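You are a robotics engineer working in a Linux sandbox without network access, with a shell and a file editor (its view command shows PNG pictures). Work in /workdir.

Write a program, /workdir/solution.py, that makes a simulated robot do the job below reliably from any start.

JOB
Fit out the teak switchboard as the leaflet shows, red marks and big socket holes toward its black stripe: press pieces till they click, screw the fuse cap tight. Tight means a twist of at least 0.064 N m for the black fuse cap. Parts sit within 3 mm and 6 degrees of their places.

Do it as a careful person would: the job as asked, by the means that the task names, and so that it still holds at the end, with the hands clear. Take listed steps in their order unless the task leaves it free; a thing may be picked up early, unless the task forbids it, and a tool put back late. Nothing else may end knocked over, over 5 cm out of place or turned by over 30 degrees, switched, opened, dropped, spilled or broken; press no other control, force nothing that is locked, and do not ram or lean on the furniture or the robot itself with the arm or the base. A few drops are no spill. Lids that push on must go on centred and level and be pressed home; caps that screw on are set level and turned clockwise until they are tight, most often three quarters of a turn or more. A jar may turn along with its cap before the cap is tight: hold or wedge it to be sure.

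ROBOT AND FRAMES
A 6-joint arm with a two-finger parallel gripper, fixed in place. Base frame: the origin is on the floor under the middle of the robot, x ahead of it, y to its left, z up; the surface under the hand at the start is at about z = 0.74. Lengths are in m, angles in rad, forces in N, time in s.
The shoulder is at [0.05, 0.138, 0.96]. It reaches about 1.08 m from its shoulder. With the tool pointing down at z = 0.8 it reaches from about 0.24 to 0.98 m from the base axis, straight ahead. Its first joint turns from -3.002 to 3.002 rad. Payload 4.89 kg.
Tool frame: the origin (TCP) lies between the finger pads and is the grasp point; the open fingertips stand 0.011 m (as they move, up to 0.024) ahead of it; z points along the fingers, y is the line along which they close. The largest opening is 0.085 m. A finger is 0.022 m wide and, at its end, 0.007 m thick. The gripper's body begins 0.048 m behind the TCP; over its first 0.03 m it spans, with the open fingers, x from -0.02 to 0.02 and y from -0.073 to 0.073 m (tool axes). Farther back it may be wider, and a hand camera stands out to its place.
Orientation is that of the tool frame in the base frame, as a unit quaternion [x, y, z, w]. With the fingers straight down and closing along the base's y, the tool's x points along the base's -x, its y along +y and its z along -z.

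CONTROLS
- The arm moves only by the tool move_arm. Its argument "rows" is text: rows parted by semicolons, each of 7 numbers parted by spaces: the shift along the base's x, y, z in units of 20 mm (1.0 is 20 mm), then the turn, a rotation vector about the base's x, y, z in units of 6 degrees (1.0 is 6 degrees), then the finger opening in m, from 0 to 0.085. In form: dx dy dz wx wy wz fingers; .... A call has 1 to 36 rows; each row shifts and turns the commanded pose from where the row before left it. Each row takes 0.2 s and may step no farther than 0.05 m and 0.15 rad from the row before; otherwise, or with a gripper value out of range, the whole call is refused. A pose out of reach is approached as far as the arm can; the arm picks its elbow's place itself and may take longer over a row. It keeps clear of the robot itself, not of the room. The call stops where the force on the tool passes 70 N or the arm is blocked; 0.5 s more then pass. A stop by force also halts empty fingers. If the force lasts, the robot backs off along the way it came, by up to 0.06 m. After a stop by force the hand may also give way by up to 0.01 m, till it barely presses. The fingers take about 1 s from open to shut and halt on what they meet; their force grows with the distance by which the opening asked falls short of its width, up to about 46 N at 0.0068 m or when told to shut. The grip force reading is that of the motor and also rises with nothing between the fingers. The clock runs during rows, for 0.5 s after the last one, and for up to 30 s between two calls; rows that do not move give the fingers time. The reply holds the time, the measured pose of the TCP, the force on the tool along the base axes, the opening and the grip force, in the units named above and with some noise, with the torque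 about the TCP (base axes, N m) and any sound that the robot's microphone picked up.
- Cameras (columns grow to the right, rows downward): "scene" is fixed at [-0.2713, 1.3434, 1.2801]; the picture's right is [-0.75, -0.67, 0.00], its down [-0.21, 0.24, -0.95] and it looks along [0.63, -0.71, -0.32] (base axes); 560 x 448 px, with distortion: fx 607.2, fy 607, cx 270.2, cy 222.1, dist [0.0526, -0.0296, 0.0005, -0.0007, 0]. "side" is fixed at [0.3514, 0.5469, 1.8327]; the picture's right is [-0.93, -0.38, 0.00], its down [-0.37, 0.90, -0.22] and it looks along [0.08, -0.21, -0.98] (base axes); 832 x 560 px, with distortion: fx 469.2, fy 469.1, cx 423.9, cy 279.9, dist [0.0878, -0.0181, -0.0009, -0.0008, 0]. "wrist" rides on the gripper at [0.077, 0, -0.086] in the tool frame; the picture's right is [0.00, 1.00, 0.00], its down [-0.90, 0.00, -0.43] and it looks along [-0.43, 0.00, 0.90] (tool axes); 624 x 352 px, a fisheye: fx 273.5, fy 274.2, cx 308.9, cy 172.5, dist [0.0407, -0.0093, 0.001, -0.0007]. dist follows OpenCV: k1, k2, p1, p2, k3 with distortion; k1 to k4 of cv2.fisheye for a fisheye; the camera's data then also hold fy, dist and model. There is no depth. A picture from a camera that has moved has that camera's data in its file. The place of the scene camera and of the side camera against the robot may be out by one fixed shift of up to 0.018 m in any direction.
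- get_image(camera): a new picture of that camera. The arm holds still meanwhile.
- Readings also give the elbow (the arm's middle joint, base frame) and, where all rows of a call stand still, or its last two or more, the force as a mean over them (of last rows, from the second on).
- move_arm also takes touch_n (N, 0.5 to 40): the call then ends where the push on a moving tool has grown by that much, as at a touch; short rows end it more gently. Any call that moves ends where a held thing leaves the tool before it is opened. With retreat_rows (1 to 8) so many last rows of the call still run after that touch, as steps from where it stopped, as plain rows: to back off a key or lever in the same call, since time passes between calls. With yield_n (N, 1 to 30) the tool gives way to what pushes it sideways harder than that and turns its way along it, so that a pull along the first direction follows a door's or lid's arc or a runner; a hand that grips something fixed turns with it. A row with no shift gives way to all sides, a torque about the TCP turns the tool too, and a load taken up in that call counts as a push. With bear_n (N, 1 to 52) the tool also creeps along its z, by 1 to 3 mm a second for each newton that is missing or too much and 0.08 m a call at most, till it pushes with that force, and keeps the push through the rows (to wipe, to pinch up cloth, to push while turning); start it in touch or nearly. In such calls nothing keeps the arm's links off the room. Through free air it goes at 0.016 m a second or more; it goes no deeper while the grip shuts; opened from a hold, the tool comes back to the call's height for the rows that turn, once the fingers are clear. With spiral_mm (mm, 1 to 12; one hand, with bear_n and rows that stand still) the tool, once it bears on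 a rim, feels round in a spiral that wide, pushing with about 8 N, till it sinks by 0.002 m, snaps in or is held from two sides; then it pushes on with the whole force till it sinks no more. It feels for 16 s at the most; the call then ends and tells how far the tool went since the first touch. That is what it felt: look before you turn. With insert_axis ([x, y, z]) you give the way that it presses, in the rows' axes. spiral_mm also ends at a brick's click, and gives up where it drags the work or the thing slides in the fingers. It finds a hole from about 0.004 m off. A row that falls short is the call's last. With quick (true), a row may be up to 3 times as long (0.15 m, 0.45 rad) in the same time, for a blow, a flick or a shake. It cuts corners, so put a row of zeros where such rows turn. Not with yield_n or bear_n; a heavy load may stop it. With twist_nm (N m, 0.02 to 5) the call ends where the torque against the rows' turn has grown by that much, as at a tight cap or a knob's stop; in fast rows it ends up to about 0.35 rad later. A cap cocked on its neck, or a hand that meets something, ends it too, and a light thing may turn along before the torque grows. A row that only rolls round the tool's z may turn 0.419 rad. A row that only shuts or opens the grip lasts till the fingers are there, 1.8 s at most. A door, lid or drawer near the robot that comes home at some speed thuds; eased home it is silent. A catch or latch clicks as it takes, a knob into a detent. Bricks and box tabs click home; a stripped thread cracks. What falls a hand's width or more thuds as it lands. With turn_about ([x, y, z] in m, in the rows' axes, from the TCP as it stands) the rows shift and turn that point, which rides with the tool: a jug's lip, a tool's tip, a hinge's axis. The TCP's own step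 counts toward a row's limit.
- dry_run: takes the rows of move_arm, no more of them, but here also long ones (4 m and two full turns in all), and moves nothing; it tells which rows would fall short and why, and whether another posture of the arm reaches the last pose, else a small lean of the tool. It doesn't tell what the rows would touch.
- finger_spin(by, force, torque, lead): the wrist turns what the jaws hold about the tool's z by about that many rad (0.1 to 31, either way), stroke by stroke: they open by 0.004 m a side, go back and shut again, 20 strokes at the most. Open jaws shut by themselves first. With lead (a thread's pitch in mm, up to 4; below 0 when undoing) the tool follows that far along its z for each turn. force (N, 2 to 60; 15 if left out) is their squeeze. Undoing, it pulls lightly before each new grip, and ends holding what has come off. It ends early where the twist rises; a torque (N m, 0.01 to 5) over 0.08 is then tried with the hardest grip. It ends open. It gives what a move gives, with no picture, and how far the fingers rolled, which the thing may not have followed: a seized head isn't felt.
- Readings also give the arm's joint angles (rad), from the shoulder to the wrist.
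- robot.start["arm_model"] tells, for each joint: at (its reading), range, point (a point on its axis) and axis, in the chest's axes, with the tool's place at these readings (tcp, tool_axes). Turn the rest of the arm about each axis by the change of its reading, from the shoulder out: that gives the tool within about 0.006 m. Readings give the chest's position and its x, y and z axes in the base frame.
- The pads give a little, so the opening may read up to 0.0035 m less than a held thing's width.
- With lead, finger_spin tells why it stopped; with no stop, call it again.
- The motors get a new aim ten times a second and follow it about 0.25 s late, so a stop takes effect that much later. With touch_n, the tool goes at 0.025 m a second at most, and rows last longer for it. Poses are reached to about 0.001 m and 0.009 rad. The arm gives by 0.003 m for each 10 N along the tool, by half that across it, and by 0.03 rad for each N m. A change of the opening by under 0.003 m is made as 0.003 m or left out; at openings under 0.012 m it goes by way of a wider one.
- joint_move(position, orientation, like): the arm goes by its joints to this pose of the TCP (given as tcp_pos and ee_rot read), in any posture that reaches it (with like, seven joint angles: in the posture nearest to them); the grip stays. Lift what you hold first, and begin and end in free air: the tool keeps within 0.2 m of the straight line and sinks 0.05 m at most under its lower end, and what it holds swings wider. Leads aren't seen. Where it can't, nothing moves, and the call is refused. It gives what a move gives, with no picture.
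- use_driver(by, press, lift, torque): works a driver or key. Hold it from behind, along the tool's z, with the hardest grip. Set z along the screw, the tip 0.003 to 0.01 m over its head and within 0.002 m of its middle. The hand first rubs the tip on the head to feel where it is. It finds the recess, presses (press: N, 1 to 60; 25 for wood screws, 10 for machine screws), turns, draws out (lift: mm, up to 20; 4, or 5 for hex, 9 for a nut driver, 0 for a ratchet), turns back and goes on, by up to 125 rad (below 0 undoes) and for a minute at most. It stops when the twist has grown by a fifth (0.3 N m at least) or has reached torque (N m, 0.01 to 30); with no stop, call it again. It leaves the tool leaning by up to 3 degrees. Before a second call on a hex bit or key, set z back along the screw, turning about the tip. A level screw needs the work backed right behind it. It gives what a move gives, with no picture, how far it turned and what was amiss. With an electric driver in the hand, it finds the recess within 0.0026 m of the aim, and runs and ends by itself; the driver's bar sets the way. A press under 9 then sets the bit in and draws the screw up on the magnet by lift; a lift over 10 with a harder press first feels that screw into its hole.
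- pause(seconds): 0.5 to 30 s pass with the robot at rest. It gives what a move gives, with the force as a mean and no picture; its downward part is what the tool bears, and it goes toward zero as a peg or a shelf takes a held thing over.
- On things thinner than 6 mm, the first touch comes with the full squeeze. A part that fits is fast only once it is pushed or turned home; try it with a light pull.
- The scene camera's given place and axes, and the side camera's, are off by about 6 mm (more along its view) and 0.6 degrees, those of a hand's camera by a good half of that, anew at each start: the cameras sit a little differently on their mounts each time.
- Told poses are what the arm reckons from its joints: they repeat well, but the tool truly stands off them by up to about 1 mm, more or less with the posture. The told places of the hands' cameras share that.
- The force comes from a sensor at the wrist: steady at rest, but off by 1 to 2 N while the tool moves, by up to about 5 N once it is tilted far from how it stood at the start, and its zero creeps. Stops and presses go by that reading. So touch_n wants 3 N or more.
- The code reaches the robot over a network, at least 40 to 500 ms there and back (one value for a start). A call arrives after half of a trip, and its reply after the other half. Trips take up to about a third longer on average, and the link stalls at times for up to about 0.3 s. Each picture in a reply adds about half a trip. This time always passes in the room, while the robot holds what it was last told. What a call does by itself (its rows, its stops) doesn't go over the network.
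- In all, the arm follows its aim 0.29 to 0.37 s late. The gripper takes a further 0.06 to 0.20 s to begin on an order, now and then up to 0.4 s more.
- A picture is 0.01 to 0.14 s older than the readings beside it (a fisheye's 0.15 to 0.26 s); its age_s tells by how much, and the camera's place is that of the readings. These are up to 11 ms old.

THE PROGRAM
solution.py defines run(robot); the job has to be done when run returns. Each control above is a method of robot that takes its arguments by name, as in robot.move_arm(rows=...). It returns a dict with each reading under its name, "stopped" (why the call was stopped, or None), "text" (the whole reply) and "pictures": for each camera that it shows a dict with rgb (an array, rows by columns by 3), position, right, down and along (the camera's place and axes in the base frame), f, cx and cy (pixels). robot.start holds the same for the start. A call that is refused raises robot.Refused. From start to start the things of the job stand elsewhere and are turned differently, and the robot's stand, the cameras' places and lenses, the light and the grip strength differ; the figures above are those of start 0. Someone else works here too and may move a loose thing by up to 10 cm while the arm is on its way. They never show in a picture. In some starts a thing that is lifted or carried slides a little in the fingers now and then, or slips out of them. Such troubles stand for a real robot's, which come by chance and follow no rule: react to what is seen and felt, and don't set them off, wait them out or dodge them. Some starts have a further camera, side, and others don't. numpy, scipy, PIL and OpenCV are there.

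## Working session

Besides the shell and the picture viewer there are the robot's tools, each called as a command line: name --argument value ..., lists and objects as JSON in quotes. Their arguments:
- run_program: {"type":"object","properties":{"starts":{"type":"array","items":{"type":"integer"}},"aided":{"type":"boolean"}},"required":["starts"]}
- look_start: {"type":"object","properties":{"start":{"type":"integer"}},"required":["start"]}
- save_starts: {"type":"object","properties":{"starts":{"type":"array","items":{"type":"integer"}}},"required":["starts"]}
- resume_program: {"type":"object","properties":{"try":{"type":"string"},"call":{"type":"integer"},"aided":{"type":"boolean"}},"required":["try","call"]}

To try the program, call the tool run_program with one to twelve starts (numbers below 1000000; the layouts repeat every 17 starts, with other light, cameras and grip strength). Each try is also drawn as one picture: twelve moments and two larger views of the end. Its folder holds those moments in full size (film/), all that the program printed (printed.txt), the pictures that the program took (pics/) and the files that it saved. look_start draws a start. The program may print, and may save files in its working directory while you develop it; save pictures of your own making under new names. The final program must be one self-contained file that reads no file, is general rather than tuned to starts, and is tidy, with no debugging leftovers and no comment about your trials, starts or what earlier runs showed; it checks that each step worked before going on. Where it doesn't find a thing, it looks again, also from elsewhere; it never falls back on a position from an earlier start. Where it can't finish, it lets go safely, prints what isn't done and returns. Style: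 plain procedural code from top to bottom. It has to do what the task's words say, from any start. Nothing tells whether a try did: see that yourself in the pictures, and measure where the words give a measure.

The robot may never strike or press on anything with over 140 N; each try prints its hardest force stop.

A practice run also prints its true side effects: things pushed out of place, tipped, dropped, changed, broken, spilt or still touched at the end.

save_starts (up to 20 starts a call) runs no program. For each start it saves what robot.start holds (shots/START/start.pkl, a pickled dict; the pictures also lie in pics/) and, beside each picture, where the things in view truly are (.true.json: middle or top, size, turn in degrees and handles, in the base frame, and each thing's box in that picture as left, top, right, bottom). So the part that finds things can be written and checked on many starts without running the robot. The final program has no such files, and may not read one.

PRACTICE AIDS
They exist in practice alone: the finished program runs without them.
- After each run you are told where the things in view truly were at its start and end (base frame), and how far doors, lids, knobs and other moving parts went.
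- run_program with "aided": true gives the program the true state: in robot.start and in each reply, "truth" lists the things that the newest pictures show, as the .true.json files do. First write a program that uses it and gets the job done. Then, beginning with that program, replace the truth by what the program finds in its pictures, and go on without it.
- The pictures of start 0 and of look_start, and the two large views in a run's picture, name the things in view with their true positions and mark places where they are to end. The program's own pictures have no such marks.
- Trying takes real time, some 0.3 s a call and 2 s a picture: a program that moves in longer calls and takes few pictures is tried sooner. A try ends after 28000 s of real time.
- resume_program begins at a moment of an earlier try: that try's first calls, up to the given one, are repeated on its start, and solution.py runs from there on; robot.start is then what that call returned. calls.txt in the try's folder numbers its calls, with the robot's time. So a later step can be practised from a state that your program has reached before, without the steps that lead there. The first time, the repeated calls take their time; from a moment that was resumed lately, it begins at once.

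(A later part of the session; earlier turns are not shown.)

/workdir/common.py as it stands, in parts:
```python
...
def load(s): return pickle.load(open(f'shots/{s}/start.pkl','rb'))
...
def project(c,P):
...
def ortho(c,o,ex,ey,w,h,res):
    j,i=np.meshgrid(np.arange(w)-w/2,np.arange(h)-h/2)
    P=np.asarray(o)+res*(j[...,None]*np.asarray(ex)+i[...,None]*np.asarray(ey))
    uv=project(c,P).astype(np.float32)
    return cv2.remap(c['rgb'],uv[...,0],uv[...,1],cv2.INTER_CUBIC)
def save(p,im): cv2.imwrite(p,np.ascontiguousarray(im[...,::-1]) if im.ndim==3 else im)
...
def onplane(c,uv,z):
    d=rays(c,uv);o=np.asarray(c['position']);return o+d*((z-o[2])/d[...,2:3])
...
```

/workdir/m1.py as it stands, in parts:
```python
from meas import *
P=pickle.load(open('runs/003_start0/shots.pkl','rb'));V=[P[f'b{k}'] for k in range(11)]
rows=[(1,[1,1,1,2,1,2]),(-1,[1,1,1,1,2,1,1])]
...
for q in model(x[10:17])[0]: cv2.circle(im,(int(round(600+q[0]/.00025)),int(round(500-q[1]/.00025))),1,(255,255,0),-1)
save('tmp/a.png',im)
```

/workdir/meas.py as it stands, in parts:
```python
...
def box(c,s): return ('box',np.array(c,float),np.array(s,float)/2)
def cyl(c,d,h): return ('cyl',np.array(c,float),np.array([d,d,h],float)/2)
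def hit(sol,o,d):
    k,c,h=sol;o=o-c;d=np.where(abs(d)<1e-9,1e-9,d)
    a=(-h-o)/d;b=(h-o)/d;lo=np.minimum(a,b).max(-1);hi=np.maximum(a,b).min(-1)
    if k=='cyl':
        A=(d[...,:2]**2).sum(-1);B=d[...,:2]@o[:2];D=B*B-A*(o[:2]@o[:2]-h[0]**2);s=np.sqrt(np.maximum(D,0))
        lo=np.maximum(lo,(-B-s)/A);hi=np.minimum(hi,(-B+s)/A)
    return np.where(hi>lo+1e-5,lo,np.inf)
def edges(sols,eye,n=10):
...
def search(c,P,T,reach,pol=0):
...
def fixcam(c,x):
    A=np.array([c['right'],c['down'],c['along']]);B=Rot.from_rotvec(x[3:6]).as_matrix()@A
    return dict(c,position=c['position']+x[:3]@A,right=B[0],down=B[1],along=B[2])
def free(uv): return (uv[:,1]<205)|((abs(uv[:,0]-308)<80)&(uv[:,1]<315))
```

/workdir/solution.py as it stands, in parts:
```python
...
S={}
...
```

```bash
cd /workdir
cat > m2.py <<'EOF'
from meas import *
P=pickle.load(open('runs/003_start0/shots.pkl','rb'));P.update(pickle.load(open('runs/002_start0/shots.pkl','rb')))
fx=np.array([2.28,1.12,-2.85,-4.3,.3,-4.9])*1e-3
tiles=[]
def fit(names,shape,g,p0,R0,fix=fx,reaches=(5,3,2,1.5,1.5),n=8,fr=free,wp=.1,V=None,half=60):
    V=V or [fixcam(P[k],fix) for k in names];x=np.r_[np.zeros(6),np.array(g)*1e-3];x0=x.copy()
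    def pose(x): return p0+x[:3],Rot.from_rotvec(x[3:6]).as_matrix()@R0
    def world(x,c):
        p,R=pose(x);S=shape(x[6:]);eye=R.T@(c['position']-p);Q,T,v=edges(S,eye,n);return Q@R.T+p,T@R.T,(S,eye,Q,v)
    for reach in reaches:
        obs=[]
        for c in V:
            W,T,(S,eye,Q,v)=world(x,c);d=Q-eye;L=np.linalg.norm(d,axis=1);d/=L[:,None]
            v&=np.min([hit(s,eye,d) for s in S],0)>L-3e-4
            uv,nn,ok=search(c,W,T,reach);ok&=v&fr(uv);obs.append((uv[ok],nn[ok],ok))
        def res(x): return np.hstack([((project(c,world(x,c)[0][ok])-uv)*nn).sum(1) for c,(uv,nn,ok) in zip(V,obs)]+[(x-x0)[6:]*(3000 if reach>2.5 else 30),x[:6]*wp])
        x=least_squares(res,x,loss='soft_l1',f_scale=reach/6,x_scale=1e-3).x
    p,R=pose(x);print(names[0],p*1e3,'tilt',round(np.degrees(np.arccos(R[2,2])),2),x[6:]*1e3,np.median(abs(res(x))).round(2))
    for c,(uv,nn,ok) in list(zip(V,obs))[:2]:
        u=project(c,p).astype(int);k=360/(2*half);im=cv2.resize(cv2.getRectSubPix(c['rgb'],(2*half,2*half),(u[0]-.5,u[1]-.5)),None,fx=k,fy=k,interpolation=cv2.INTER_CUBIC)
        for q in project(c,world(x,c)[0][ok]): cv2.circle(im,tuple(int(round(a)) for a in (q-u+half+.5)*k-.5),1,(0,255,0),-1)
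        tiles.append(im)
    return x
def lying(a): return Rot.from_euler('ZY',[a,83],degrees=True).as_matrix()
def rz(a): return Rot.from_euler('z',a,degrees=True).as_matrix()
mod=lambda g:[box([0,0,g[2]/2],g[:3]),box([0,0,-g[5]/2],g[3:6])]
if __name__=='__main__':
  fit(['rock0','rock1','rock2','v8'],lambda g:mod(g)+[box([0,0,g[2]+.001],[g[6],g[7],.002]),box([0,g[8],g[2]+.003],[g[9],g[10],.001])],[24,45,12,20,38,20,18,34,12,12,5],np.array([.555,.056,.752]),lying(-19))
  fit(['fh0','fh1','fh2','v7'],lambda g:mod(g)+[cyl([0,0,g[2]+g[7]/2],g[6],g[7])],[24,45,12,20,38,20,11,7],np.array([.467,-.017,.752]),lying(62))
  fit(['reg0','reg1','reg2','v6'],lambda g:mod(g)+[cyl([0,0,g[2]+g[7]/2],g[6],g[7])],[49,45,12,45,38,20,6,11],np.array([.399,.292,.76]),rz(76))
  fit(['v9'],lambda g:mod([.024,.045,.012,.02,.038,.02])+[box([0,0,.012+g[2]/2],g)],[18,32,3],np.array([.689,.0265,.752]),lying(-14))
  fit(['fuse0','fuse1','fuse2','v4'],lambda g:[cyl([0,0,.012+g[1]/2],g[0],g[1]),box([0,0,.006],[g[2],g[3],.012])],[6,20,40,40],np.array([.47,.68,.74]),rz(0))
  for nm,uv in [('v5',(200+(889-594)/2.7,70+238/2.7)),('fuse0',(239+(1817-1500)/375*140,120+(511-312)/3.12))]:
    c=fixcam(P[nm],fx)
    if nm=='v5': q=onplane(c,uv,.756);q[2]=.74;fit(['knob0','knob1','v5'],lambda g:[cyl([0,0,g[1]/2],g[0],g[1])],[27,16],q,rz(0),wp=np.array([0,0,0,1,1,1])*100)
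    else: q=onplane(c,uv,.762);q[2]=.74;fit(['fuse0','fuse1','fuse2','v4'],lambda g:[cyl([0,0,g[1]/2],g[0],g[1])],[18,22],q,rz(0),reaches=(8,5,3,2.5,2.5,2,2),wp=np.array([0,0,0,1,1,1])*100)
  fr=lambda g:[box([0,s*(g[1]+g[3])/4,0],[g[0],(g[1]-g[3])/2,g[4]]) for s in(-1,1)]+[box([s*(g[0]+g[2])/4,0,0],[(g[0]-g[2])/2,g[3],g[4]]) for s in(-1,1)]
  fit(['v3','v2','fuse1','knob1','fuse2','v4','b2'],fr,[234,82,201,46,7],np.array([.591,.726,.7575]),rz(-89),n=14,half=130)
  while len(tiles)%5: tiles.append(tiles[0]*0)
  save('tmp/a.png',np.vstack([np.hstack(tiles[i:i+5]) for i in range(0,len(tiles),5)]))
EOF
GAM=1.5 python3 m2.py
```

```text
rock0 [556.095  55.627 751.435] tilt 83.91 [25.323 42.4   10.058 19.882 40.626 20.44  17.401 31.911  9.065 10.988  2.11 ] 0.44
fh0 [468.349 -17.268 752.661] tilt 83.78 [23.887 44.479 11.943 19.241 37.553 19.778 12.036  6.498] 0.27
reg0 [400.02  290.696 760.235] tilt 0.2 [48.688 44.26  11.324 44.89  37.544 19.767  3.957 11.414] 0.25
v9 [688.135  26.964 753.482] tilt 92.33 [18.042 31.385  3.49 ] 0.44
fuse0 [471.308 678.921 739.991] tilt 0.78 [ 5.661 19.672 43.333 43.408] 0.35
knob0 [453.974 581.203 734.271] tilt 0.04 [30.396 16.872] 0.17
fuse0 [473.55  740.24  739.828] tilt 0.1 [19.728 22.926] 0.17
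v3 [591.986 724.597 760.054] tilt 0.08 [233.526  81.443 201.226  46.82    0.   ] 0.12
```

View /workdir/tmp/a.png

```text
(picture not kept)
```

```bash
cd /workdir
cat > lib1.py <<'EOF'
import numpy as np, cv2, pickle
from scipy.spatial.transform import Rotation as Rot
np.set_printoptions(suppress=True,linewidth=200,precision=2)
bot={}
def pose(p=(0,0,0),axes='Z',angles=0):
    T=np.eye(4);T[:3,3]=p;T[:3,:3]=Rot.from_euler(axes,angles,degrees=True).as_matrix();return T
def up(T,dz): return pose((0,0,dz))@T
inv=np.linalg.inv
def note(r):
    bot['r']=r;T=pose(r['tcp_pos']);T[:3,:3]=Rot.from_quat(r['ee_rot']).as_matrix();bot['at']=T;return r
def init(robot):
    bot['robot']=robot;note(robot.start);bot['aim']=bot['at'].copy();bot['g']=min(.085,robot.start['width']) if robot.start['grasp_force']<5 else 0;bot['pics']={}
def tip(w): return .0106+np.sqrt(.0575**2-(w/2-.0057)**2)-.044
def move(T=None,g=None,step=.035,turn=.14,still=1,**kw):
    if g is not None: bot['g']=g
    A=bot['aim'];T=A if T is None else T
    d=T[:3,3]-A[:3,3];w=Rot.from_matrix(T[:3,:3]@A[:3,:3].T).as_rotvec()
    n=int(max(1,np.ceil(np.linalg.norm(d)/step),np.ceil(np.linalg.norm(w)/turn)))
    rows=[[*d/n/.02,*w/n/np.radians(6),bot['g']]]*n+[[0]*6+[bot['g']]]*still
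    bot['aim']=T.copy()
    for i in range(0,len(rows),36):
        r=note(bot['robot'].move_arm(rows=';'.join(' '.join('%.5f'%v for v in row) for row in rows[i:i+36]),**kw))
        if r['stopped']:
            if d@d>1e-9: bot['aim'][:3,3]=A[:3,3]+d*((bot['at'][:3,3]-A[:3,3])@d/(d@d))
            break
    return r
STD={'stopped','text','time_s','tcp_pos','ee_rot','ft_force','torque','width','grasp_force','joint angles','elbow','chest position','chest axes','pictures','truth',"joints allow a turn about the tool's z of"}
def show(tag,ref=None,hold=np.eye(4)):
    r=bot['r'];E=inv(ref)@bot['at']@hold if ref is not None else inv(bot['aim'])@bot['at']
    print(tag,r['time_s'],E[:3,3]*1e3,np.degrees(Rot.from_matrix(E[:3,:3]).as_rotvec()),'F',r['ft_force'],'T',r['torque'],r['width'],r['grasp_force'],(r['stopped'] or '')[:60],{k:v for k,v in r.items() if k not in STD} or '')
def snap(name,cam='wrist'):
    r=bot['robot'].get_image(camera=cam);c=dict(r['pictures'][cam]);c['T']=bot['at'];c['width']=bot['r']['width'];c['truth']=r.get('truth')
    bot['pics'][name]=c;pickle.dump(bot['pics'],open('shots.pkl','wb'));return r
def near(r,p):
    e=min(r['truth'],key=lambda e:np.linalg.norm(np.array(e['centre'])-p));return e['name'],e['centre'],e['yaw'],e['tilt'],e['foot_top_z']
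DOWN=pose(axes='Y',angles=180)
BOARD=pose((.60015,.4094,.785),'Z',-90)
def slot(row,i): return BOARD@pose(((i-4.5)*.025,row*.043,0))
EOF
cat lib1.py > solution.py; cat >> solution.py <<'EOF'
def press(S,w=.036,top=.012):
    T=S@pose((0,0,top+tip(w)),'Z',180)@DOWN
    T=S@pose((0,0,top+tip(w)),'Z',180)@DOWN
    move(up(T,.03),w,still=3);move(up(T,-.003),step=.002,touch_n=3);show('ptouch',T@inv(DOWN),inv(DOWN))
    for i in range(8):
        r=move(up(bot['aim'],-.003),still=2);show('press',T@inv(DOWN),inv(DOWN))
        if 'click' in r['text']: print(r['text']);break
    move(up(T,.06))
def run(robot):
    init(robot)
    move(pose((.15,.7,1.12),'Z',33)@DOWN);snap('g0','scene');move(pose((.15,.7,1.12),'Z',123)@DOWN);snap('g1','scene');move(g=.05,still=3);snap('g2','scene')
    P=pose((.571,.189,.76),'Z',-130);G=pose((0,0,.003+tip(.045)),'Z',180)@DOWN;S=slot(1,7.5)
    move(up(P@G,.08),.062);move(P@G,step=.02);show('at',P,inv(G));move(g=.03,still=3);show('shut',P,inv(G))
    move(up(P@G,.09));move(up(S@G,.065));move(up(S@G,.024),still=2);r=snap('sockhover');show('hover',S,inv(G));print(near(r,S[:3,3]))
    for dx,dy in [(3,0),(2,0),(1,0),(-1,0),(-2,0),(0,2),(0,1),(0,-1),(0,-2),(0,0)]:
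        T=S@pose((dx/1e3,dy/1e3,0))@G
        move(up(T,.024));show(f'above {dx} {dy}',S,inv(G));move(up(T,.010 if dx or dy else -.002),step=.0015,touch_n=4);show('   in',S,inv(G));move(up(T,.024) if dx or dy else None)
    move(g=.056,still=3);move(up(S@G,.05));print(near(snap('sockin'),S[:3,3]));press(S);print(near(snap('sockhome'),S[:3,3]))
    # rocker
    P=pose((.422,.367,.752),'ZY',[-120,-83])@pose((0,0,.002));S=slot(1,6)
    P=pose((.577,-.055,.752),'ZY',[74,-83])@pose((0,0,.002))
    G=pose((-.0025,0,.003),'Y',33)@pose((0,0,tip(.045)),'Z',180)@DOWN
    move(up(bot['aim'],.05));move(up(P@G,.15),.06);move(P@G@pose((0,0,-.04)),still=2);snap('rockpre');snap('rockpre_s','side');move(P@G,step=.01);show('at',P,inv(G));snap('rockat_s','scene');move(g=.03,still=3);show('shut',P,inv(G));print(bot['r']['joint angles'])
    move(up(P@G,.12));move(up(S@G,.08));move(up(S@G,.024),still=2);r=snap('rockhover');show('hover',S,inv(G));print(near(r,S[:3,3]))
    for dx,dy in [(2,0),(1,0),(-1,0),(-2,0),(0,2),(0,1),(0,-1),(0,-2),(0,0)]:
        T=S@pose((dx/1e3,dy/1e3,0))@G
        move(up(T,.024));show(f'above {dx} {dy}',S,inv(G));move(up(T,.014 if dx or dy else -.002),step=.0015,touch_n=4);show('   in',S,inv(G));move(up(T,.024) if dx or dy else None)
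    snap('rockin_s','scene')
    move(g=.056,still=3);move(up(S@G,.05));print(near(snap('rockin'),S[:3,3]));press(S);print(near(snap('rockhome'),S[:3,3]))
    print(' '*2000)
EOF
```

```text
(no output)
```

run_program --starts '[0]' --aided true

```text
start 0: the program ran to its end; ended at 204 s after 113 calls; force stops 0; side effects: none; picture: runs/005_start0/film.png
truly, at the start (base frame, m): cartridge fuse middle [0.47, 0.68, 0.756], turned -90.0 degrees; socket module middle [0.571, 0.189, 0.756], turned -130.0 degrees; socket module middle [0.405, 0.123, 0.756], turned -12.0 degrees; rocker switch module middle [0.817, 0.125, 0.752], turned 64.0 degrees; rocker switch module middle [0.553, 0.057, 0.752], turned -161.0 degrees; rocker switch module middle [0.422, 0.367, 0.752], turned -120.0 degrees; rocker switch module middle [0.434, 0.207, 0.752], turned 137.0 degrees; rocker switch module middle [0.577, -0.055, 0.752], turned 74.0 degrees; rocker switch module middle [0.397, 0.044, 0.752], turned -10.0 degrees; fan regulator middle [0.399, 0.292, 0.761], turned 76.0 degrees; blue bell push middle [0.459, 0.27, 0.752], turned -175.0 degrees; blank module middle [0.681, 0.165, 0.752], turned -83.0 degrees; red pilot lamp middle [0.687, 0.027, 0.752], turned -166.0 degrees; fuse holder middle [0.467, -0.017, 0.752], turned -118.0 degrees; beige cover frame middle [0.705, 0.705, 0.757], turned -90.0 degrees; beige cover frame middle [0.591, 0.726, 0.757], turned -89.0 degrees
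truly, at the end (base frame, m): cartridge fuse middle [0.47, 0.68, 0.756], turned -90.0 degrees; socket module middle [0.645, 0.335, 0.792], turned -90.0 degrees; socket module middle [0.405, 0.123, 0.756], turned -12.0 degrees; rocker switch module middle [0.817, 0.125, 0.752], turned 64.0 degrees; rocker switch module middle [0.553, 0.057, 0.752], turned -161.0 degrees; rocker switch module middle [0.422, 0.367, 0.752], turned -120.0 degrees; rocker switch module middle [0.434, 0.207, 0.752], turned 137.0 degrees; rocker switch module middle [0.577, -0.055, 0.752], turned 74.0 degrees; rocker switch module middle [0.397, 0.044, 0.752], turned -10.0 degrees; fan regulator middle [0.399, 0.292, 0.761], turned 76.0 degrees; blue bell push middle [0.459, 0.27, 0.752], turned -175.0 degrees; blank module middle [0.681, 0.165, 0.752], turned -83.0 degrees; red pilot lamp middle [0.687, 0.027, 0.752], turned -166.0 degrees; fuse holder middle [0.467, -0.017, 0.752], turned -118.0 degrees; beige cover frame middle [0.705, 0.705, 0.757], turned -90.0 degrees; beige cover frame middle [0.591, 0.726, 0.757], turned -89.0 degrees
0 [225.8  -43.85  80.63] [ 33.32  -4.05 -73.33] F [0.1, -0.8, 0.2] T [0.08, 0.0, -0.03] 0.036 0.1  {'mean force': [0.06, -0.89, 0.2]}
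press 199.5 [225.7  -44.15  77.53] [ 33.32  -4.05 -73.33] F [-0.2, -0.5, 0.7] T [0.03, -0.05, -0.03] 0.036 0.1  {'mean force': [-0.13, -0.58, 0.53]}
press 201.1 [225.8  -44.05  74.73] [ 33.32  -4.05 -73.33] F [-0.1, -0.6, 0.2] T [0.06, -0.03, -0.02] 0.036 0.1  {'mean force': [-0.1, -0.45, 0.08]}
('socket module', [0.645, 0.335, 0.792], -90.0, 28, [0.767, 0.817])
```

```bash
cd /workdir; d=$(ls -d runs/* | tail -1); cut -c1-210 $d/printed.txt | sed 's/stopped in row [0-9]*: the force on the tool changed by as much.\?.\?/TOUCH/; s/ T \[[^]]*\]//' | grep -v -e '^chest' -e '^elbow' -e '^ *$' -e '^torque' -e '^ee_rot' -e '^width' -e '^time_s' -e '^tcp_pos' -e ^grasp -e ^ft_ -e ^joint
```

```text
at 20.0 [ 0.41 -2.77 -0.39] [-0.26 -0.01  0.05] F [-0.3, 0.5, 0.8] 0.0624 0.0  
shut 22.4 [ 0.41 -2.77  0.01] [-0.26 -0.01  0.05] F [-0.3, 0.5, 1.4] 0.0452 45.9  {'mean force': [-0.14, 0.53, 1.28]}
hover 28.2 [-1.47 -1.68 23.81] [ 0.16  0.16 -0.  ] F [-0.7, 0.1, 0.2] 0.0452 46.4  {'mean force': [-0.45, 0.06, -0.13]}
('socket module', [0.641, 0.336, 0.805], -90.0, 0, [0.789, 0.821])
above 3 0 30.0 [ 1.5  -1.98 23.91] [ 0.16 -0.   -0.  ] F [-0.5, 0.4, 0.0] 0.0452 45.9  
   in 32.1 [ 1.2  -1.98 19.41] [ 0.16 -0.   -0.  ] F [0.4, -0.1, 0.2] 0.0449 46.1 TOUCH {'stopped in row 6': "the force on the tool ch
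above 2 0 34.8 [ 1.2  -1.58 23.91] [ 0.16 -0.   -0.  ] F [0.3, -0.1, -0.7] 0.0449 46.2  
   in 37.2 [ 0.73 -1.08 18.61] [ 0.16  0.16 -0.  ] F [1.0, 0.6, 0.1] 0.0449 46.2 TOUCH {'stopped in row 7': "the force on the tool c
above 1 0 39.9 [-0.4  -2.48 24.11] [ 0.16 -0.   -0.  ] F [0.1, -0.2, -0.5] 0.0449 45.6  
   in 42.0 [-0.63 -2.32 19.71] [ 0.08  0.08 -0.  ] F [0.0, -0.2, 0.7] 0.0449 46.0 TOUCH {'stopped in row 6': "the force on the tool c
above -1 0 44.8 [-2.53 -1.62 23.51] [ 0.08  0.08 -0.  ] F [-0.3, 0.1, 0.0] 0.0449 46.1  
   in 47.0 [-2.63 -1.52 19.71] [ 0.08  0.08 -0.  ] F [0.1, 0.3, 0.8] 0.0449 46.0 TOUCH {'stopped in row 6': "the force on the tool cha
above -2 0 49.7 [-3.37 -2.18 23.51] [ 0.16  0.16 -0.  ] F [0.5, -0.2, -0.8] 0.0449 45.9  
   in 51.8 [-3.43 -2.02 19.61] [ 0.08  0.08 -0.  ] F [0.1, -0.5, 0.6] 0.0449 45.8 TOUCH {'stopped in row 6': "the force on the tool ch
above 0 2 54.5 [-1.23 -0.22 24.11] [ 0.08  0.08 -0.  ] F [-0.3, -0.6, 0.0] 0.0449 46.1  
   in 56.8 [-0.43  0.18 17.51] [ 0.08  0.08 -0.  ] F [0.0, -0.5, -0.3] 0.0449 46.1 TOUCH {'stopped in row 7': "the force on the tool 
above 0 1 59.6 [-1.2  -0.98 24.31] [ 0.16 -0.   -0.  ] F [0.5, 0.2, -0.4] 0.0449 45.3  
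   in 62.0 [-0.8  -0.78 18.11] [ 0.16 -0.   -0.  ] F [0.7, -1.2, 0.2] 0.0449 45.9 TOUCH {'stopped in row 7': "the force on the tool c
above 0 -1 64.7 [-1.5  -3.18 24.11] [ 0.16 -0.   -0.  ] F [0.1, 0.0, -1.1] 0.0449 45.8  
   in 66.8 [-1.53 -2.82 19.61] [ 0.08  0.08 -0.  ] F [-0.2, 0.1, 0.4] 0.0449 45.8 TOUCH {'stopped in row 6': "the force on the tool
above 0 -2 69.6 [-0.93 -3.62 24.11] [ 0.08  0.08 -0.  ] F [0.5, -0.2, -0.3] 0.0449 46.1  
   in 71.7 [-1.23 -3.52 19.71] [ 0.08  0.08 -0.  ] F [0.3, 0.3, 1.1] 0.0449 45.8 TOUCH {'stopped in row 6': "the force on the tool cha
above 0 0 74.5 [-1.17 -2.18 23.41] [ 0.16  0.16 -0.  ] F [0.1, -0.3, -1.0] 0.0449 46.2  
   in 76.7 [-1.03 -2.12 19.81] [ 0.08  0.08 -0.  ] F [-0.4, -0.3, -0.2] 0.0449 45.7 TOUCH {'stopped in row 6': "the force on the tool
('socket module', [0.645, 0.335, 0.792], -90.0, 28, [0.767, 0.817])
ptouch 87.8 [1.2  1.65 4.23] [-0.16  0.   -0.  ] F [0.8, -0.3, 1.5] 0.0356 0.4 TOUCH{'stopped in row 16': "the force on the tool cha
press 89.4 [1.3  1.45 3.53] [-0.41 -0.08 -0.  ] F [0.5, -0.4, 5.9] 0.036 0.9  {'mean force': [0.53, -0.47, 5.9]}
press 91.0 [1.5  0.25 2.93] [-0.81 -0.16 -0.  ] F [1.5, -0.7, 9.7] 0.0364 1.9  {'mean force': [1.42, -0.83, 9.62]}
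press 92.5 [ 1.5  -1.25  2.13] [-1.05 -0.08 -0.  ] F [3.0, -0.8, 15.1] 0.0372 3.9  {'mean force': [3.07, -0.8, 14.8]}
press 94.9 [ 1.5  -1.15  2.03] [-1.38 -0.08 -0.16] F [3.0, -1.3, 20.1] 0.0372 9.3  {'mean force': [1.86, -1.08, 20.68]}
press 97.0 [ 1.9  -1.75  1.93] [-1.7  -0.08 -0.16] F [-5.6, -1.7, 11.9] 0.0384 7.5 stopped in row 3: the held thing left the tool; the commande {'mean force': [1.56, -1.73, 23.07], 'stopped
press 99.2 [ 1.8  -2.05  0.53] [-1.78 -0.32 -0.16] F [-5.0, 0.3, 14.5] 0.0376 17.7  {'mean force': [-4.56, -0.32, 14.59]}
press 100.8 [ 1.8  -1.85  0.43] [-1.94 -0.32 -0.16] F [-7.0, 0.1, 20.7] 0.0376 17.4  {'mean force': [-7.01, -0.02, 20.85]}
press 102.4 [ 1.8  -1.85  0.43] [-2.03 -0.24 -0.16] F [-11.0, -2.7, 27.8] 0.0376 17.2  {'mean force': [-11.11, -2.8, 27.84]}
('socket module', [0.645, 0.335, 0.792], -90.0, 28, [0.767, 0.817])
at 113.5 [ 119.09    7.81 -205.97] [-67.87   3.8  -43.04] F [-0.4, 0.0, -0.3] 0.0601 0.1  
shut 116.4 [ 119.08    7.78 -205.87] [-67.87   3.8  -43.04] F [-0.1, 0.0, -0.5] 0.03 0.0  {'mean force': [-0.29, -0.06, -0.45]}
[-0.133, 0.353, 0.0, 2.281, 3.115, 1.201, -2.99]
hover 125.5 [-232.35   31.75  132.17] [-67.83   3.71 -43.21] F [0.4, -0.9, -1.0] 0.03 0.0  {'mean force': [0.39, -0.72, -1.31]}
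('socket module', [0.645, 0.335, 0.792], -90.0, 28, [0.767, 0.817])
above 2 0 127.5 [-229.85   31.65  132.27] [-67.83   3.71 -43.21] F [-0.1, -0.7, -1.0] 0.03 0.1  
   in 130.0 [-230.05   31.45  121.77] [-67.83   3.71 -43.21] F [-0.3, -0.6, -0.8] 0.03 0.0  
above 1 0 132.8 [-231.65   31.35  132.27] [-67.83   3.71 -43.21] F [0.3, -0.9, -1.7] 0.03 0.0  
   in 135.4 [-231.55   31.55  122.47] [-67.83   3.71 -43.21] F [0.2, -0.5, -1.6] 0.03 0.0  
above -1 0 138.2 [-233.25   31.55  132.57] [-67.83   3.71 -43.21] F [0.3, -1.0, -1.8] 0.03 0.0  
   in 140.8 [-232.95   31.65  122.97] [-67.83   3.71 -43.21] F [0.0, -1.4, -0.3] 0.03 0.0  
above -2 0 143.6 [-234.55   31.45  132.57] [-67.83   3.71 -43.21] F [0.3, -0.2, -1.2] 0.03 0.1  
   in 146.2 [-234.65   31.85  122.97] [-67.83   3.71 -43.21] F [0.3, -0.6, -0.5] 0.03 0.2  
above 0 2 149.0 [-232.35   33.65  133.17] [-67.83   3.71 -43.21] F [-0.5, -0.7, -0.9] 0.03 0.1  
   in 151.6 [-232.35   33.65  123.27] [-67.83   3.71 -43.21] F [0.4, -0.3, -0.8] 0.03 0.0  
above 0 1 154.4 [-232.45   33.35  132.67] [-67.83   3.71 -43.21] F [0.6, -1.1, -2.6] 0.03 0.0  
   in 156.9 [-232.15   33.05  123.07] [-67.83   3.71 -43.21] F [0.1, -0.8, -0.7] 0.03 0.1  
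above 0 -1 159.7 [-232.65   30.55  132.57] [-67.83   3.71 -43.21] F [-0.2, -1.0, -1.8] 0.03 0.0  
   in 162.3 [-232.65   30.75  123.57] [-67.83   3.71 -43.21] F [-0.1, -0.6, -1.1] 0.03 0.1  
above 0 -2 165.1 [-232.05   30.05  133.47] [-67.83   3.71 -43.21] F [0.4, -1.3, -1.7] 0.03 0.1  
   in 167.7 [-232.25   29.85  123.77] [-67.83   3.71 -43.21] F [0.6, -1.2, -0.4] 0.03 0.0  
above 0 0 170.4 [-232.15   31.45  133.47] [-67.83   3.71 -43.21] F [0.2, -0.5, -1.9] 0.03 0.0  
   in 175.2 [-232.45   31.05  108.57] [-67.83   3.71 -43.21] F [0.3, -0.5, -1.3] 0.03 0.1  
('socket module', [0.645, 0.335, 0.792], -90.0, 28, [0.767, 0.817])
ptouch 188.5 [226.1  -44.05  98.83] [ 33.32  -4.05 -73.33] F [0.3, -1.1, 0.4] 0.036 0.0  
press 190.1 [225.9  -43.95  95.83] [ 33.32  -4.05 -73.33] F [0.4, -0.9, 0.1] 0.036 0.1  {'mean force': [0.35, -0.76, 0.07]}
press 191.7 [226.1  -43.85  92.93] [ 33.32  -4.05 -73.33] F [-0.6, -0.7, 0.3] 0.036 0.1  {'mean force': [-0.35, -0.89, 0.06]}
press 193.3 [225.9  -43.95  89.83] [ 33.32  -4.05 -73.33] F [0.2, -0.5, 0.0] 0.036 0.1  {'mean force': [0.17, -0.45, 0.02]}
press 194.9 [226.1  -43.95  86.53] [ 33.32  -4.05 -73.33] F [-0.1, -0.8, 0.2] 0.036 0.1  {'mean force': [0.05, -0.82, 0.09]}
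press 196.4 [225.9  -43.95  83.63] [ 33.32  -4.05 -73.33] F [-0.1, -0.3, -0.1] 0.036 0.0  {'mean force': [-0.12, -0.42, 0.03]}
press 198.0 [225.8  -43.85  80.63] [ 33.32  -4.05 -73.33] F [0.1, -0.8, 0.2] 0.036 0.1  {'mean force': [0.06, -0.89, 0.2]}
press 199.5 [225.7  -44.15  77.53] [ 33.32  -4.05 -73.33] F [-0.2, -0.5, 0.7] 0.036 0.1  {'mean force': [-0.13, -0.58, 0.53]}
press 201.1 [225.8  -44.05  74.73] [ 33.32  -4.05 -73.33] F [-0.1, -0.6, 0.2] 0.036 0.1  {'mean force': [-0.1, -0.45, 0.08]}
('socket module', [0.645, 0.335, 0.792], -90.0, 28, [0.767, 0.817])
```

```bash
cd /workdir; python3 -c "
from common import *
from meas import fixcam
P=pickle.load(open('runs/005_start0/shots.pkl','rb'))
L=[]
for k in ['g0','g1','g2']:
  c=P[k];T=c['T'];print(T[:3,3],T[:3,0])
  ex=T[:3,1] if k!='g0' else T[:3,0]
  im=ortho(c,T[:3,3]+[0,0,.1],ex,[0,0,-1],520,600,.0005);im=(255*(im/255)**.7).astype(np.uint8)
  for i in range(-13,14):
    cv2.line(im,(260+20*i,0),(260+20*i,8 if i%5 else 600),(255,255,0),1)
  for i in range(-5,26): cv2.line(im,(0,500-20*i),(8 if i%5 else 520,500-20*i),(255,255,0),1)
  L.append(im[100:560])
fx=np.array([2.28,1.12,-2.85,-4.3,.3,-4.9])*1e-3
Q=pickle.load(open('runs/003_start0/shots.pkl','rb'))
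M=[]
for c in [P['sockhover'],Q['b5']]:
  w=c['width'];t=.0106+np.sqrt(.0575**2-(w/2-.0057)**2)-.044
  c=fixcam(dict(c,position=np.array([.0768,0,-.0861]),right=np.array([0,1.,0]),down=np.array([-.9027,0,-.4302]),along=np.array([-.4302,0,.9027])),fx)
  im=cv2.resize((255*(c['rgb'][150:330,179:439]/255)**.6).astype(np.uint8),None,fx=3,fy=3,interpolation=cv2.INTER_CUBIC)
  for s in(-1,1):
    for x in(-.011,.011):
      for y in (0,.007):
        for z in np.linspace(0,.0375,6):
          u=(project(c,[x,s*(w/2+y),t-z])-[179,150]+.5)*3-.5;cv2.circle(im,tuple(int(round(a)) for a in u),1,(255,0,0),-1)
  M.append(im)
save('tmp/b.png',np.vstack([np.hstack(L),np.hstack(M)]))
"
```

```text
[0.149 0.701 1.12 ] [-0.839 -0.545  0.001]
[0.149 0.701 1.12 ] [ 0.543 -0.84   0.   ]
[0.149 0.701 1.121] [ 0.55  -0.835  0.   ]
```

View /workdir/tmp/b.png

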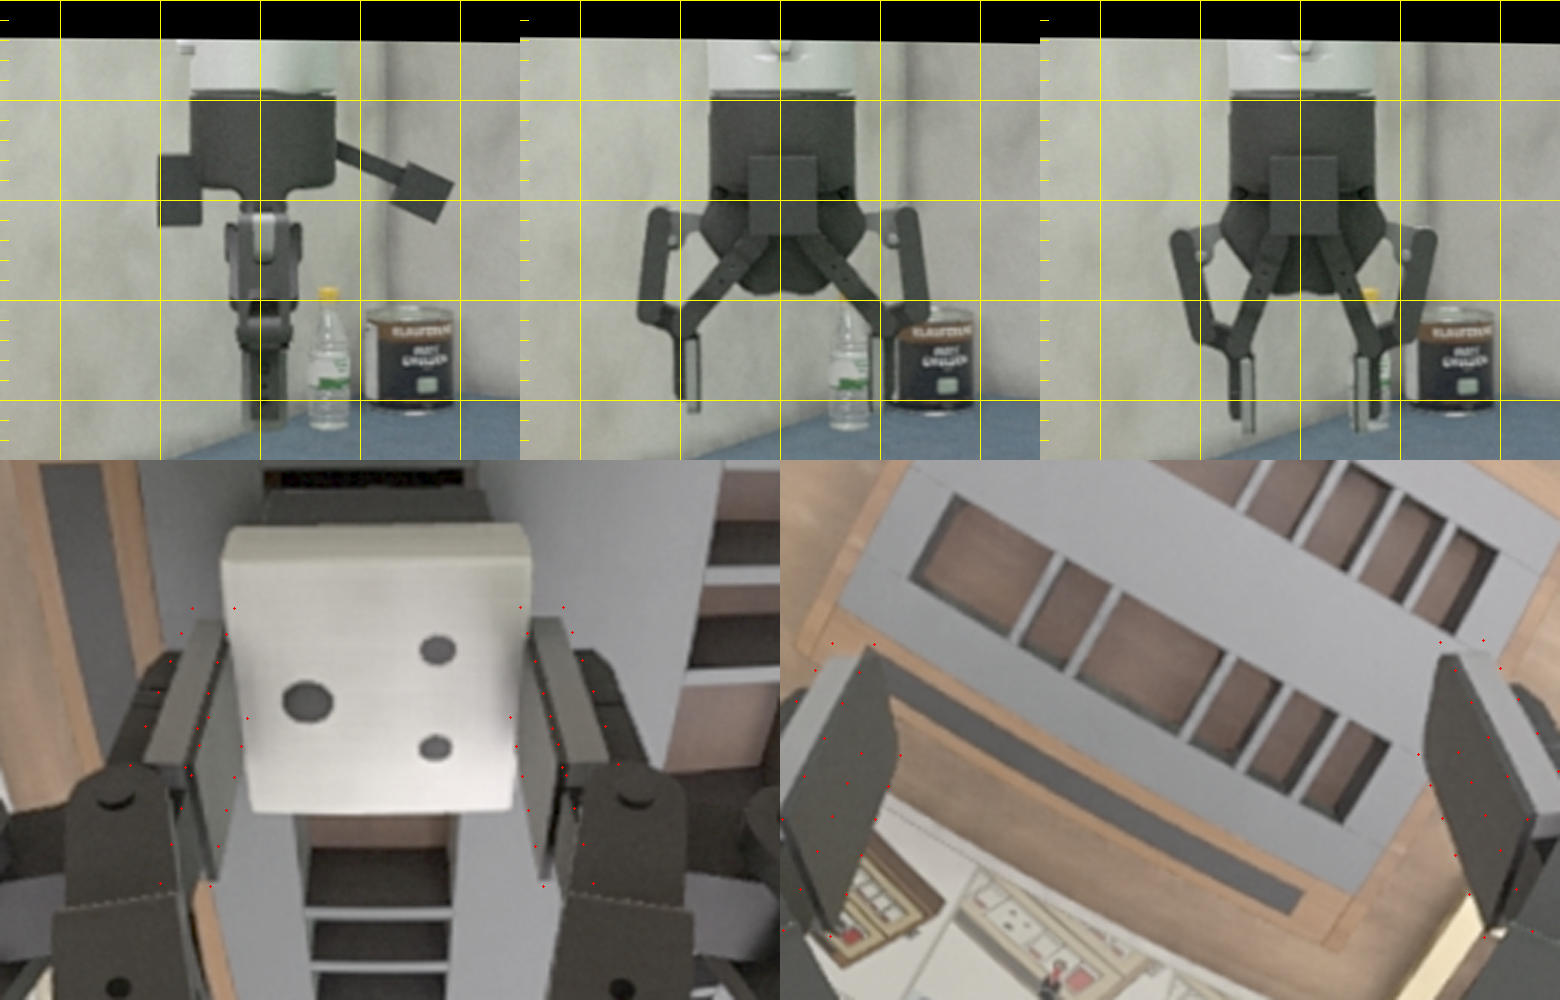

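```bash
cd /workdir
python3 - <<'EOF'
s=open('lib1.py').read()
a=s.index('def move(');b=s.index('STD=')
s=s[:a]+'''def unit(v): return v/np.linalg.norm(v)
def joints(T):
    z=T[:3,2];W=T[:3,3]-.242*z-[.06,0,.96];r=np.hypot(*W[:2]);q1=np.arctan2(W[1],W[0])-np.arcsin(min(1,.134/r))
    n=np.array([-np.sin(q1),np.cos(q1),0]);a=unit(np.cross(n,z))
    return np.linalg.norm(W+.1*a-.134*n),np.arctan2(z@np.cross(a,T[:3,0]),a@T[:3,0])
def between(A,B,step,turn):
    c=np.cross(A[:3,2],B[:3,2]);lean=c/(np.linalg.norm(c)+1e-12)*np.arctan2(np.linalg.norm(c),A[:3,2]@B[:3,2])
    ra,rb=joints(A)[1],joints(B)[1]
    def at(f):
        T=pose(A[:3,3]+f*(B[:3,3]-A[:3,3]));T[:3,:3]=Rot.from_rotvec(f*lean).as_matrix()@A[:3,:3]
        return T@pose(angles=np.degrees(ra+f*(rb-ra)-joints(T)[1]))
    fine=[at(f) for f in np.linspace(0,1,9)];ang=8*max(Rot.from_matrix(a[:3,:3].T@b[:3,:3]).magnitude() for a,b in zip(fine,fine[1:]))
    n=int(max(1,np.ceil(np.linalg.norm(B[:3,3]-A[:3,3])/step),np.ceil(ang/turn)))
    return [at((i+1)/n) for i in range(n)]
def move(T=None,g=None,step=.035,turn=.13,still=1,**kw):
    if g is not None: bot['g']=g
    A=bot['aim'].copy();T=A if T is None else T;d=T[:3,3]-A[:3,3]
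    rows=[];aim=bot['aim']
    for X in between(A,T,step,turn):
        s=np.round((X[:3,3]-aim[:3,3])/.02,2);w=np.round(Rot.from_matrix(X[:3,:3]@aim[:3,:3].T).as_rotvec()/np.radians(6),2)
        aim[:3,3]+=s*.02;aim[:3,:3]=Rot.from_rotvec(w*np.radians(6)).as_matrix()@aim[:3,:3];rows.append([*s,*w,bot['g']])
    rows+=[[0]*6+[bot['g']]]*still
    for i in range(0,len(rows),36):
        r=note(bot['robot'].move_arm(rows=';'.join(' '.join('%.4f'%v for v in row) for row in rows[i:i+36]),**kw))
        if r['stopped']:
            if d@d>1e-9: aim[:3,3]=A[:3,3]+d*((bot['at'][:3,3]-A[:3,3])@d/(d@d))
            break
    return r
def sync(): bot['aim']=bot['at'].copy()
'''+s[b:]
s=s.replace('"joints allow','"mean force","joints allow').replace("{k:v for k,v in r.items() if k not in STD}","{k:v for k,v in r.items() if k not in STD and 'stopped' not in k}").replace("(r['stopped'] or '')[:60]","'TOUCH' if 'as much as was asked' in (r['stopped'] or '') else r['stopped'] or ''").replace(",'T',r['torque']","").replace('precision=2','precision=1')
open('lib1.py','w').write(s)
EOF
cat lib1.py > solution.py; cat >> solution.py <<'EOF'
def press(S,w=.036,top=.012):
    T=S@pose((0,0,top+tip(w)),'Z',180)@DOWN
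    move(up(T,.03),w,still=3);move(up(T,-.003),step=.002,touch_n=3);show('ptouch',T@inv(DOWN),inv(DOWN))
    for i in range(8):
        r=move(up(bot['aim'],-.003),still=2);show('press',T@inv(DOWN),inv(DOWN))
        if 'click' in r['text']: break
    move(up(T,.06))
def probe(S,G,L):
    for dx,dy in L:
        T=S@pose((dx/1e3,dy/1e3,0))@G
        move(up(T,.024));show(f'above {dx} {dy}',S,inv(G));move(up(T,.012 if dx or dy else -.002),step=.0015,touch_n=12);show('   in',S,inv(G));move(up(T,.024) if dx or dy else None)
def run(robot):
    init(robot)
    P=pose((.571,.189,.76),'Z',-130);G=pose((0,0,.003+tip(.045)),'Z',180)@DOWN;S=slot(1,7.5)
    move(up(P@G,.08),.062);move(P@G,step=.02);show('at',P,inv(G));move(g=.03,still=3)
    move(up(P@G,.09));move(up(S@G,.065));move(up(S@G,.024),still=2);r=snap('sockhover');print(near(r,S[:3,3]))
    probe(S,G,[(2.5,0),(1.5,0),(-1.5,0),(0,1.5),(0,-1.5),(0,0)])
    move(g=.056,still=3);move(up(S@G,.05));print(near(snap('sockin'),S[:3,3]));press(S);print(near(snap('sockhome'),S[:3,3]))
    P=pose((.553,.057,.752),'ZY',[-161,-83])@pose((0,0,.002));S=slot(1,6)
    G=pose((-.0025,0,.003),'Y',33)@pose((0,0,tip(.045)),'Z',180)@DOWN
    print(joints(P@G),joints(S@G))
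    move(up(bot['aim'],.05));move(up(P@G,.15),.06);move(P@G@pose((0,0,-.04)),still=2);print(near(snap('rockpre'),P[:3,3]));move(P@G,step=.01);show('at',P,inv(G));snap('rockat_s','scene');move(g=.03,still=3);show('shut',P,inv(G));print(bot['r']['joint angles'])
    move(up(P@G,.12));move(up(S@G,.08));move(up(S@G,.024),still=2);r=snap('rockhover');print(near(r,S[:3,3]))
    probe(S,G,[(2.5,0),(1.5,0),(-1.5,0),(0,1.5),(0,-1.5),(0,0)])
    snap('rockin_s','scene')
    move(g=.056,still=3);move(up(S@G,.05));print(near(snap('rockin'),S[:3,3]));press(S);print(near(snap('rockhome'),S[:3,3]))
    print('_'*400)
EOF
cat > last.sh <<'EOF'
d=$(ls -d /workdir/runs/* | tail -1); echo $d; cut -c1-${1:-220} $d/printed.txt | grep -v ^___
EOF
```

```text
(no output)
```

run_program --starts '[0]' --aided true

```text
start 0: the program ran to its end; ended at 159 s after 85 calls; force stops 0; side effects: none; picture: runs/006_start0/film.png
truly, at the start (base frame, m): cartridge fuse middle [0.47, 0.68, 0.756], turned -90.0 degrees; socket module middle [0.571, 0.189, 0.756], turned -130.0 degrees; socket module middle [0.405, 0.123, 0.756], turned -12.0 degrees; rocker switch module middle [0.817, 0.125, 0.752], turned 64.0 degrees; rocker switch module middle [0.553, 0.057, 0.752], turned -161.0 degrees; rocker switch module middle [0.422, 0.367, 0.752], turned -120.0 degrees; rocker switch module middle [0.434, 0.207, 0.752], turned 137.0 degrees; rocker switch module middle [0.577, -0.055, 0.752], turned 74.0 degrees; rocker switch module middle [0.397, 0.044, 0.752], turned -10.0 degrees; fan regulator middle [0.399, 0.292, 0.761], turned 76.0 degrees; blue bell push middle [0.459, 0.27, 0.752], turned -175.0 degrees; blank module middle [0.681, 0.165, 0.752], turned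 -83.0 degrees; red pilot lamp middle [0.687, 0.027, 0.752], turned -166.0 degrees; fuse holder middle [0.467, -0.017, 0.752], turned -118.0 degrees; beige cover frame middle [0.705, 0.705, 0.757], turned -90.0 degrees; beige cover frame middle [0.591, 0.726, 0.757], turned -89.0 degrees
truly, at the end (base frame, m): cartridge fuse middle [0.47, 0.68, 0.756], turned -90.0 degrees; socket module middle [0.643, 0.335, 0.781], turned -90.0 degrees; socket module middle [0.405, 0.123, 0.756], turned -12.0 degrees; rocker switch module middle [0.817, 0.125, 0.752], turned 64.0 degrees; rocker switch module middle [0.643, 0.373, 0.783], turned -90.0 degrees; rocker switch module middle [0.422, 0.367, 0.752], turned -120.0 degrees; rocker switch module middle [0.434, 0.207, 0.752], turned 137.0 degrees; rocker switch module middle [0.577, -0.055, 0.752], turned 74.0 degrees; rocker switch module middle [0.397, 0.044, 0.752], turned -10.0 degrees; fan regulator middle [0.399, 0.292, 0.761], turned 76.0 degrees; blue bell push middle [0.459, 0.27, 0.752], turned -175.0 degrees; blank module middle [0.681, 0.165, 0.752], turned -83.0 degrees; red pilot lamp middle [0.687, 0.027, 0.752], turned -166.0 degrees; fuse holder middle [0.467, -0.017, 0.752], turned -118.0 degrees; beige cover frame middle [0.705, 0.705, 0.757], turned -90.0 degrees; beige cover frame middle [0.591, 0.726, 0.757], turned -89.0 degrees
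.0605 0.1  
shut 88.2 [ 0.1  0.3 -0.5] [ 0.1  0.1 -0.1] F [0.9, -0.9, 0.0] 0.0449 46.4  
[-0.014, 0.841, 0.0, 1.417, 1.417, 1.834, -0.227]
('rocker switch module', [0.643, 0.373, 0.808], -90.0, 1, [0.79, 0.825])
above 2.5 0 98.8 [ 2.6 -0.2 23.8] [-0.2 -0.1  0. ] F [0.0, 0.4, -0.2] 0.0449 45.9  
   in 101.6 [ 2.6  0.2 19.2] [-0.2  0.1  0.1] F [-0.2, -0.3, 0.6] 0.0449 45.8 TOUCH 
above 1.5 0 104.4 [ 1.2  0.1 23.6] [-0.2  0.   0. ] F [0.5, -0.3, -0.7] 0.0449 46.1  
   in 107.2 [ 0.2  0.  12.9] [-0.   0.5  0.2] F [0.4, 4.1, 2.9] 0.0449 46.1  
above -1.5 0 110.0 [-1.4  0.2 23. ] [-0.2  0.1  0.1] F [0.3, -0.8, -0.8] 0.0449 46.1  
   in 112.8 [-0.   0.5 12.5] [-0.2 -0.2 -0. ] F [-0.9, -4.1, 1.8] 0.0449 45.7  
above 0 1.5 115.5 [-0.2  1.5 23.5] [-0.2  0.1  0.1] F [-0.2, -0.4, 0.0] 0.0449 45.7  
   in 118.2 [ 0.5  0.1 16.9] [-0.2 -0.1  0.1] F [-0.7, -0.1, -0.1] 0.0449 46.3 TOUCH 
above 0 -1.5 121.0 [ 0.  -2.5 24.2] [-0.1  0.   0.1] F [0.2, -0.4, -0.4] 0.0449 45.9  
   in 123.5 [ 0. -2. 19.] [-0.4  0.3  0. ] F [0.3, -0.7, 0.3] 0.0449 45.7 TOUCH 
above 0 0 126.3 [ 0.1 -0.8 23.9] [-0.4  0.3  0. ] F [-0.1, 0.3, -1.2] 0.0449 46.1  
   in 130.7 [0.1 0.1 6. ] [-0.5  0.4  0.1] F [0.5, 0.6, -0.5] 0.0449 45.9 TOUCH 
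('rocker switch module', [0.643, 0.373, 0.79], -90.0, 0, [0.772, 0.807])
ptouch 143.0 [-0.1 -0.2  6.7] [ 0.6 -0.4 -0.2] F [0.1, 0.5, 1.3] 0.0356 0.4 TOUCH 
press 144.5 [-0.2 -0.2  6.6] [ 0.6 -0.4 -0.2] F [-1.0, -0.2, 7.2] 0.0356 0.1  
press 146.2 [0.  0.  5.9] [ 0.6 -0.4 -0.3] F [-2.2, -0.3, 11.7] 0.036 1.9  
press 147.7 [-0.2 -0.2  4.2] [ 0.6 -0.4 -0.3] F [-3.2, -0.8, 14.9] 0.0364 3.3  
press 149.3 [-0.2 -0.3  4.1] [ 0.6 -0.4 -0.3] F [-4.2, -1.6, 19.6] 0.0368 4.2  
press 151.8 [ 0.1 -0.6 -0.2] [ 0.  -0.3 -0.3] F [-0.2, -1.5, 15.2] 0.0364 1.8  {'heard': 'snap'}
press 153.4 [ 0.1 -1.  -0.4] [ 0.2 -0.3 -0.3] F [-1.1, -1.6, 21.8] 0.0364 3.0  
press 155.8 [ 0.1 -1.3  0.2] [ 0.2 -0.2 -0.3] F [-2.6, -2.8, 29.5] 0.0341 5.2  
press 157.3 [ 0.1 -1.   0. ] [ 0.1 -0.2 -0.3] F [-4.0, -3.7, 34.3] 0.0345 6.8  
('rocker switch module', [0.643, 0.373, 0.783], -90.0, 0, [0.765, 0.801])
________________________________________________________________________________________________________________________________________________________________________________________________________________________________________________________________________________________________________________________________________________________________________________________________________________
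```

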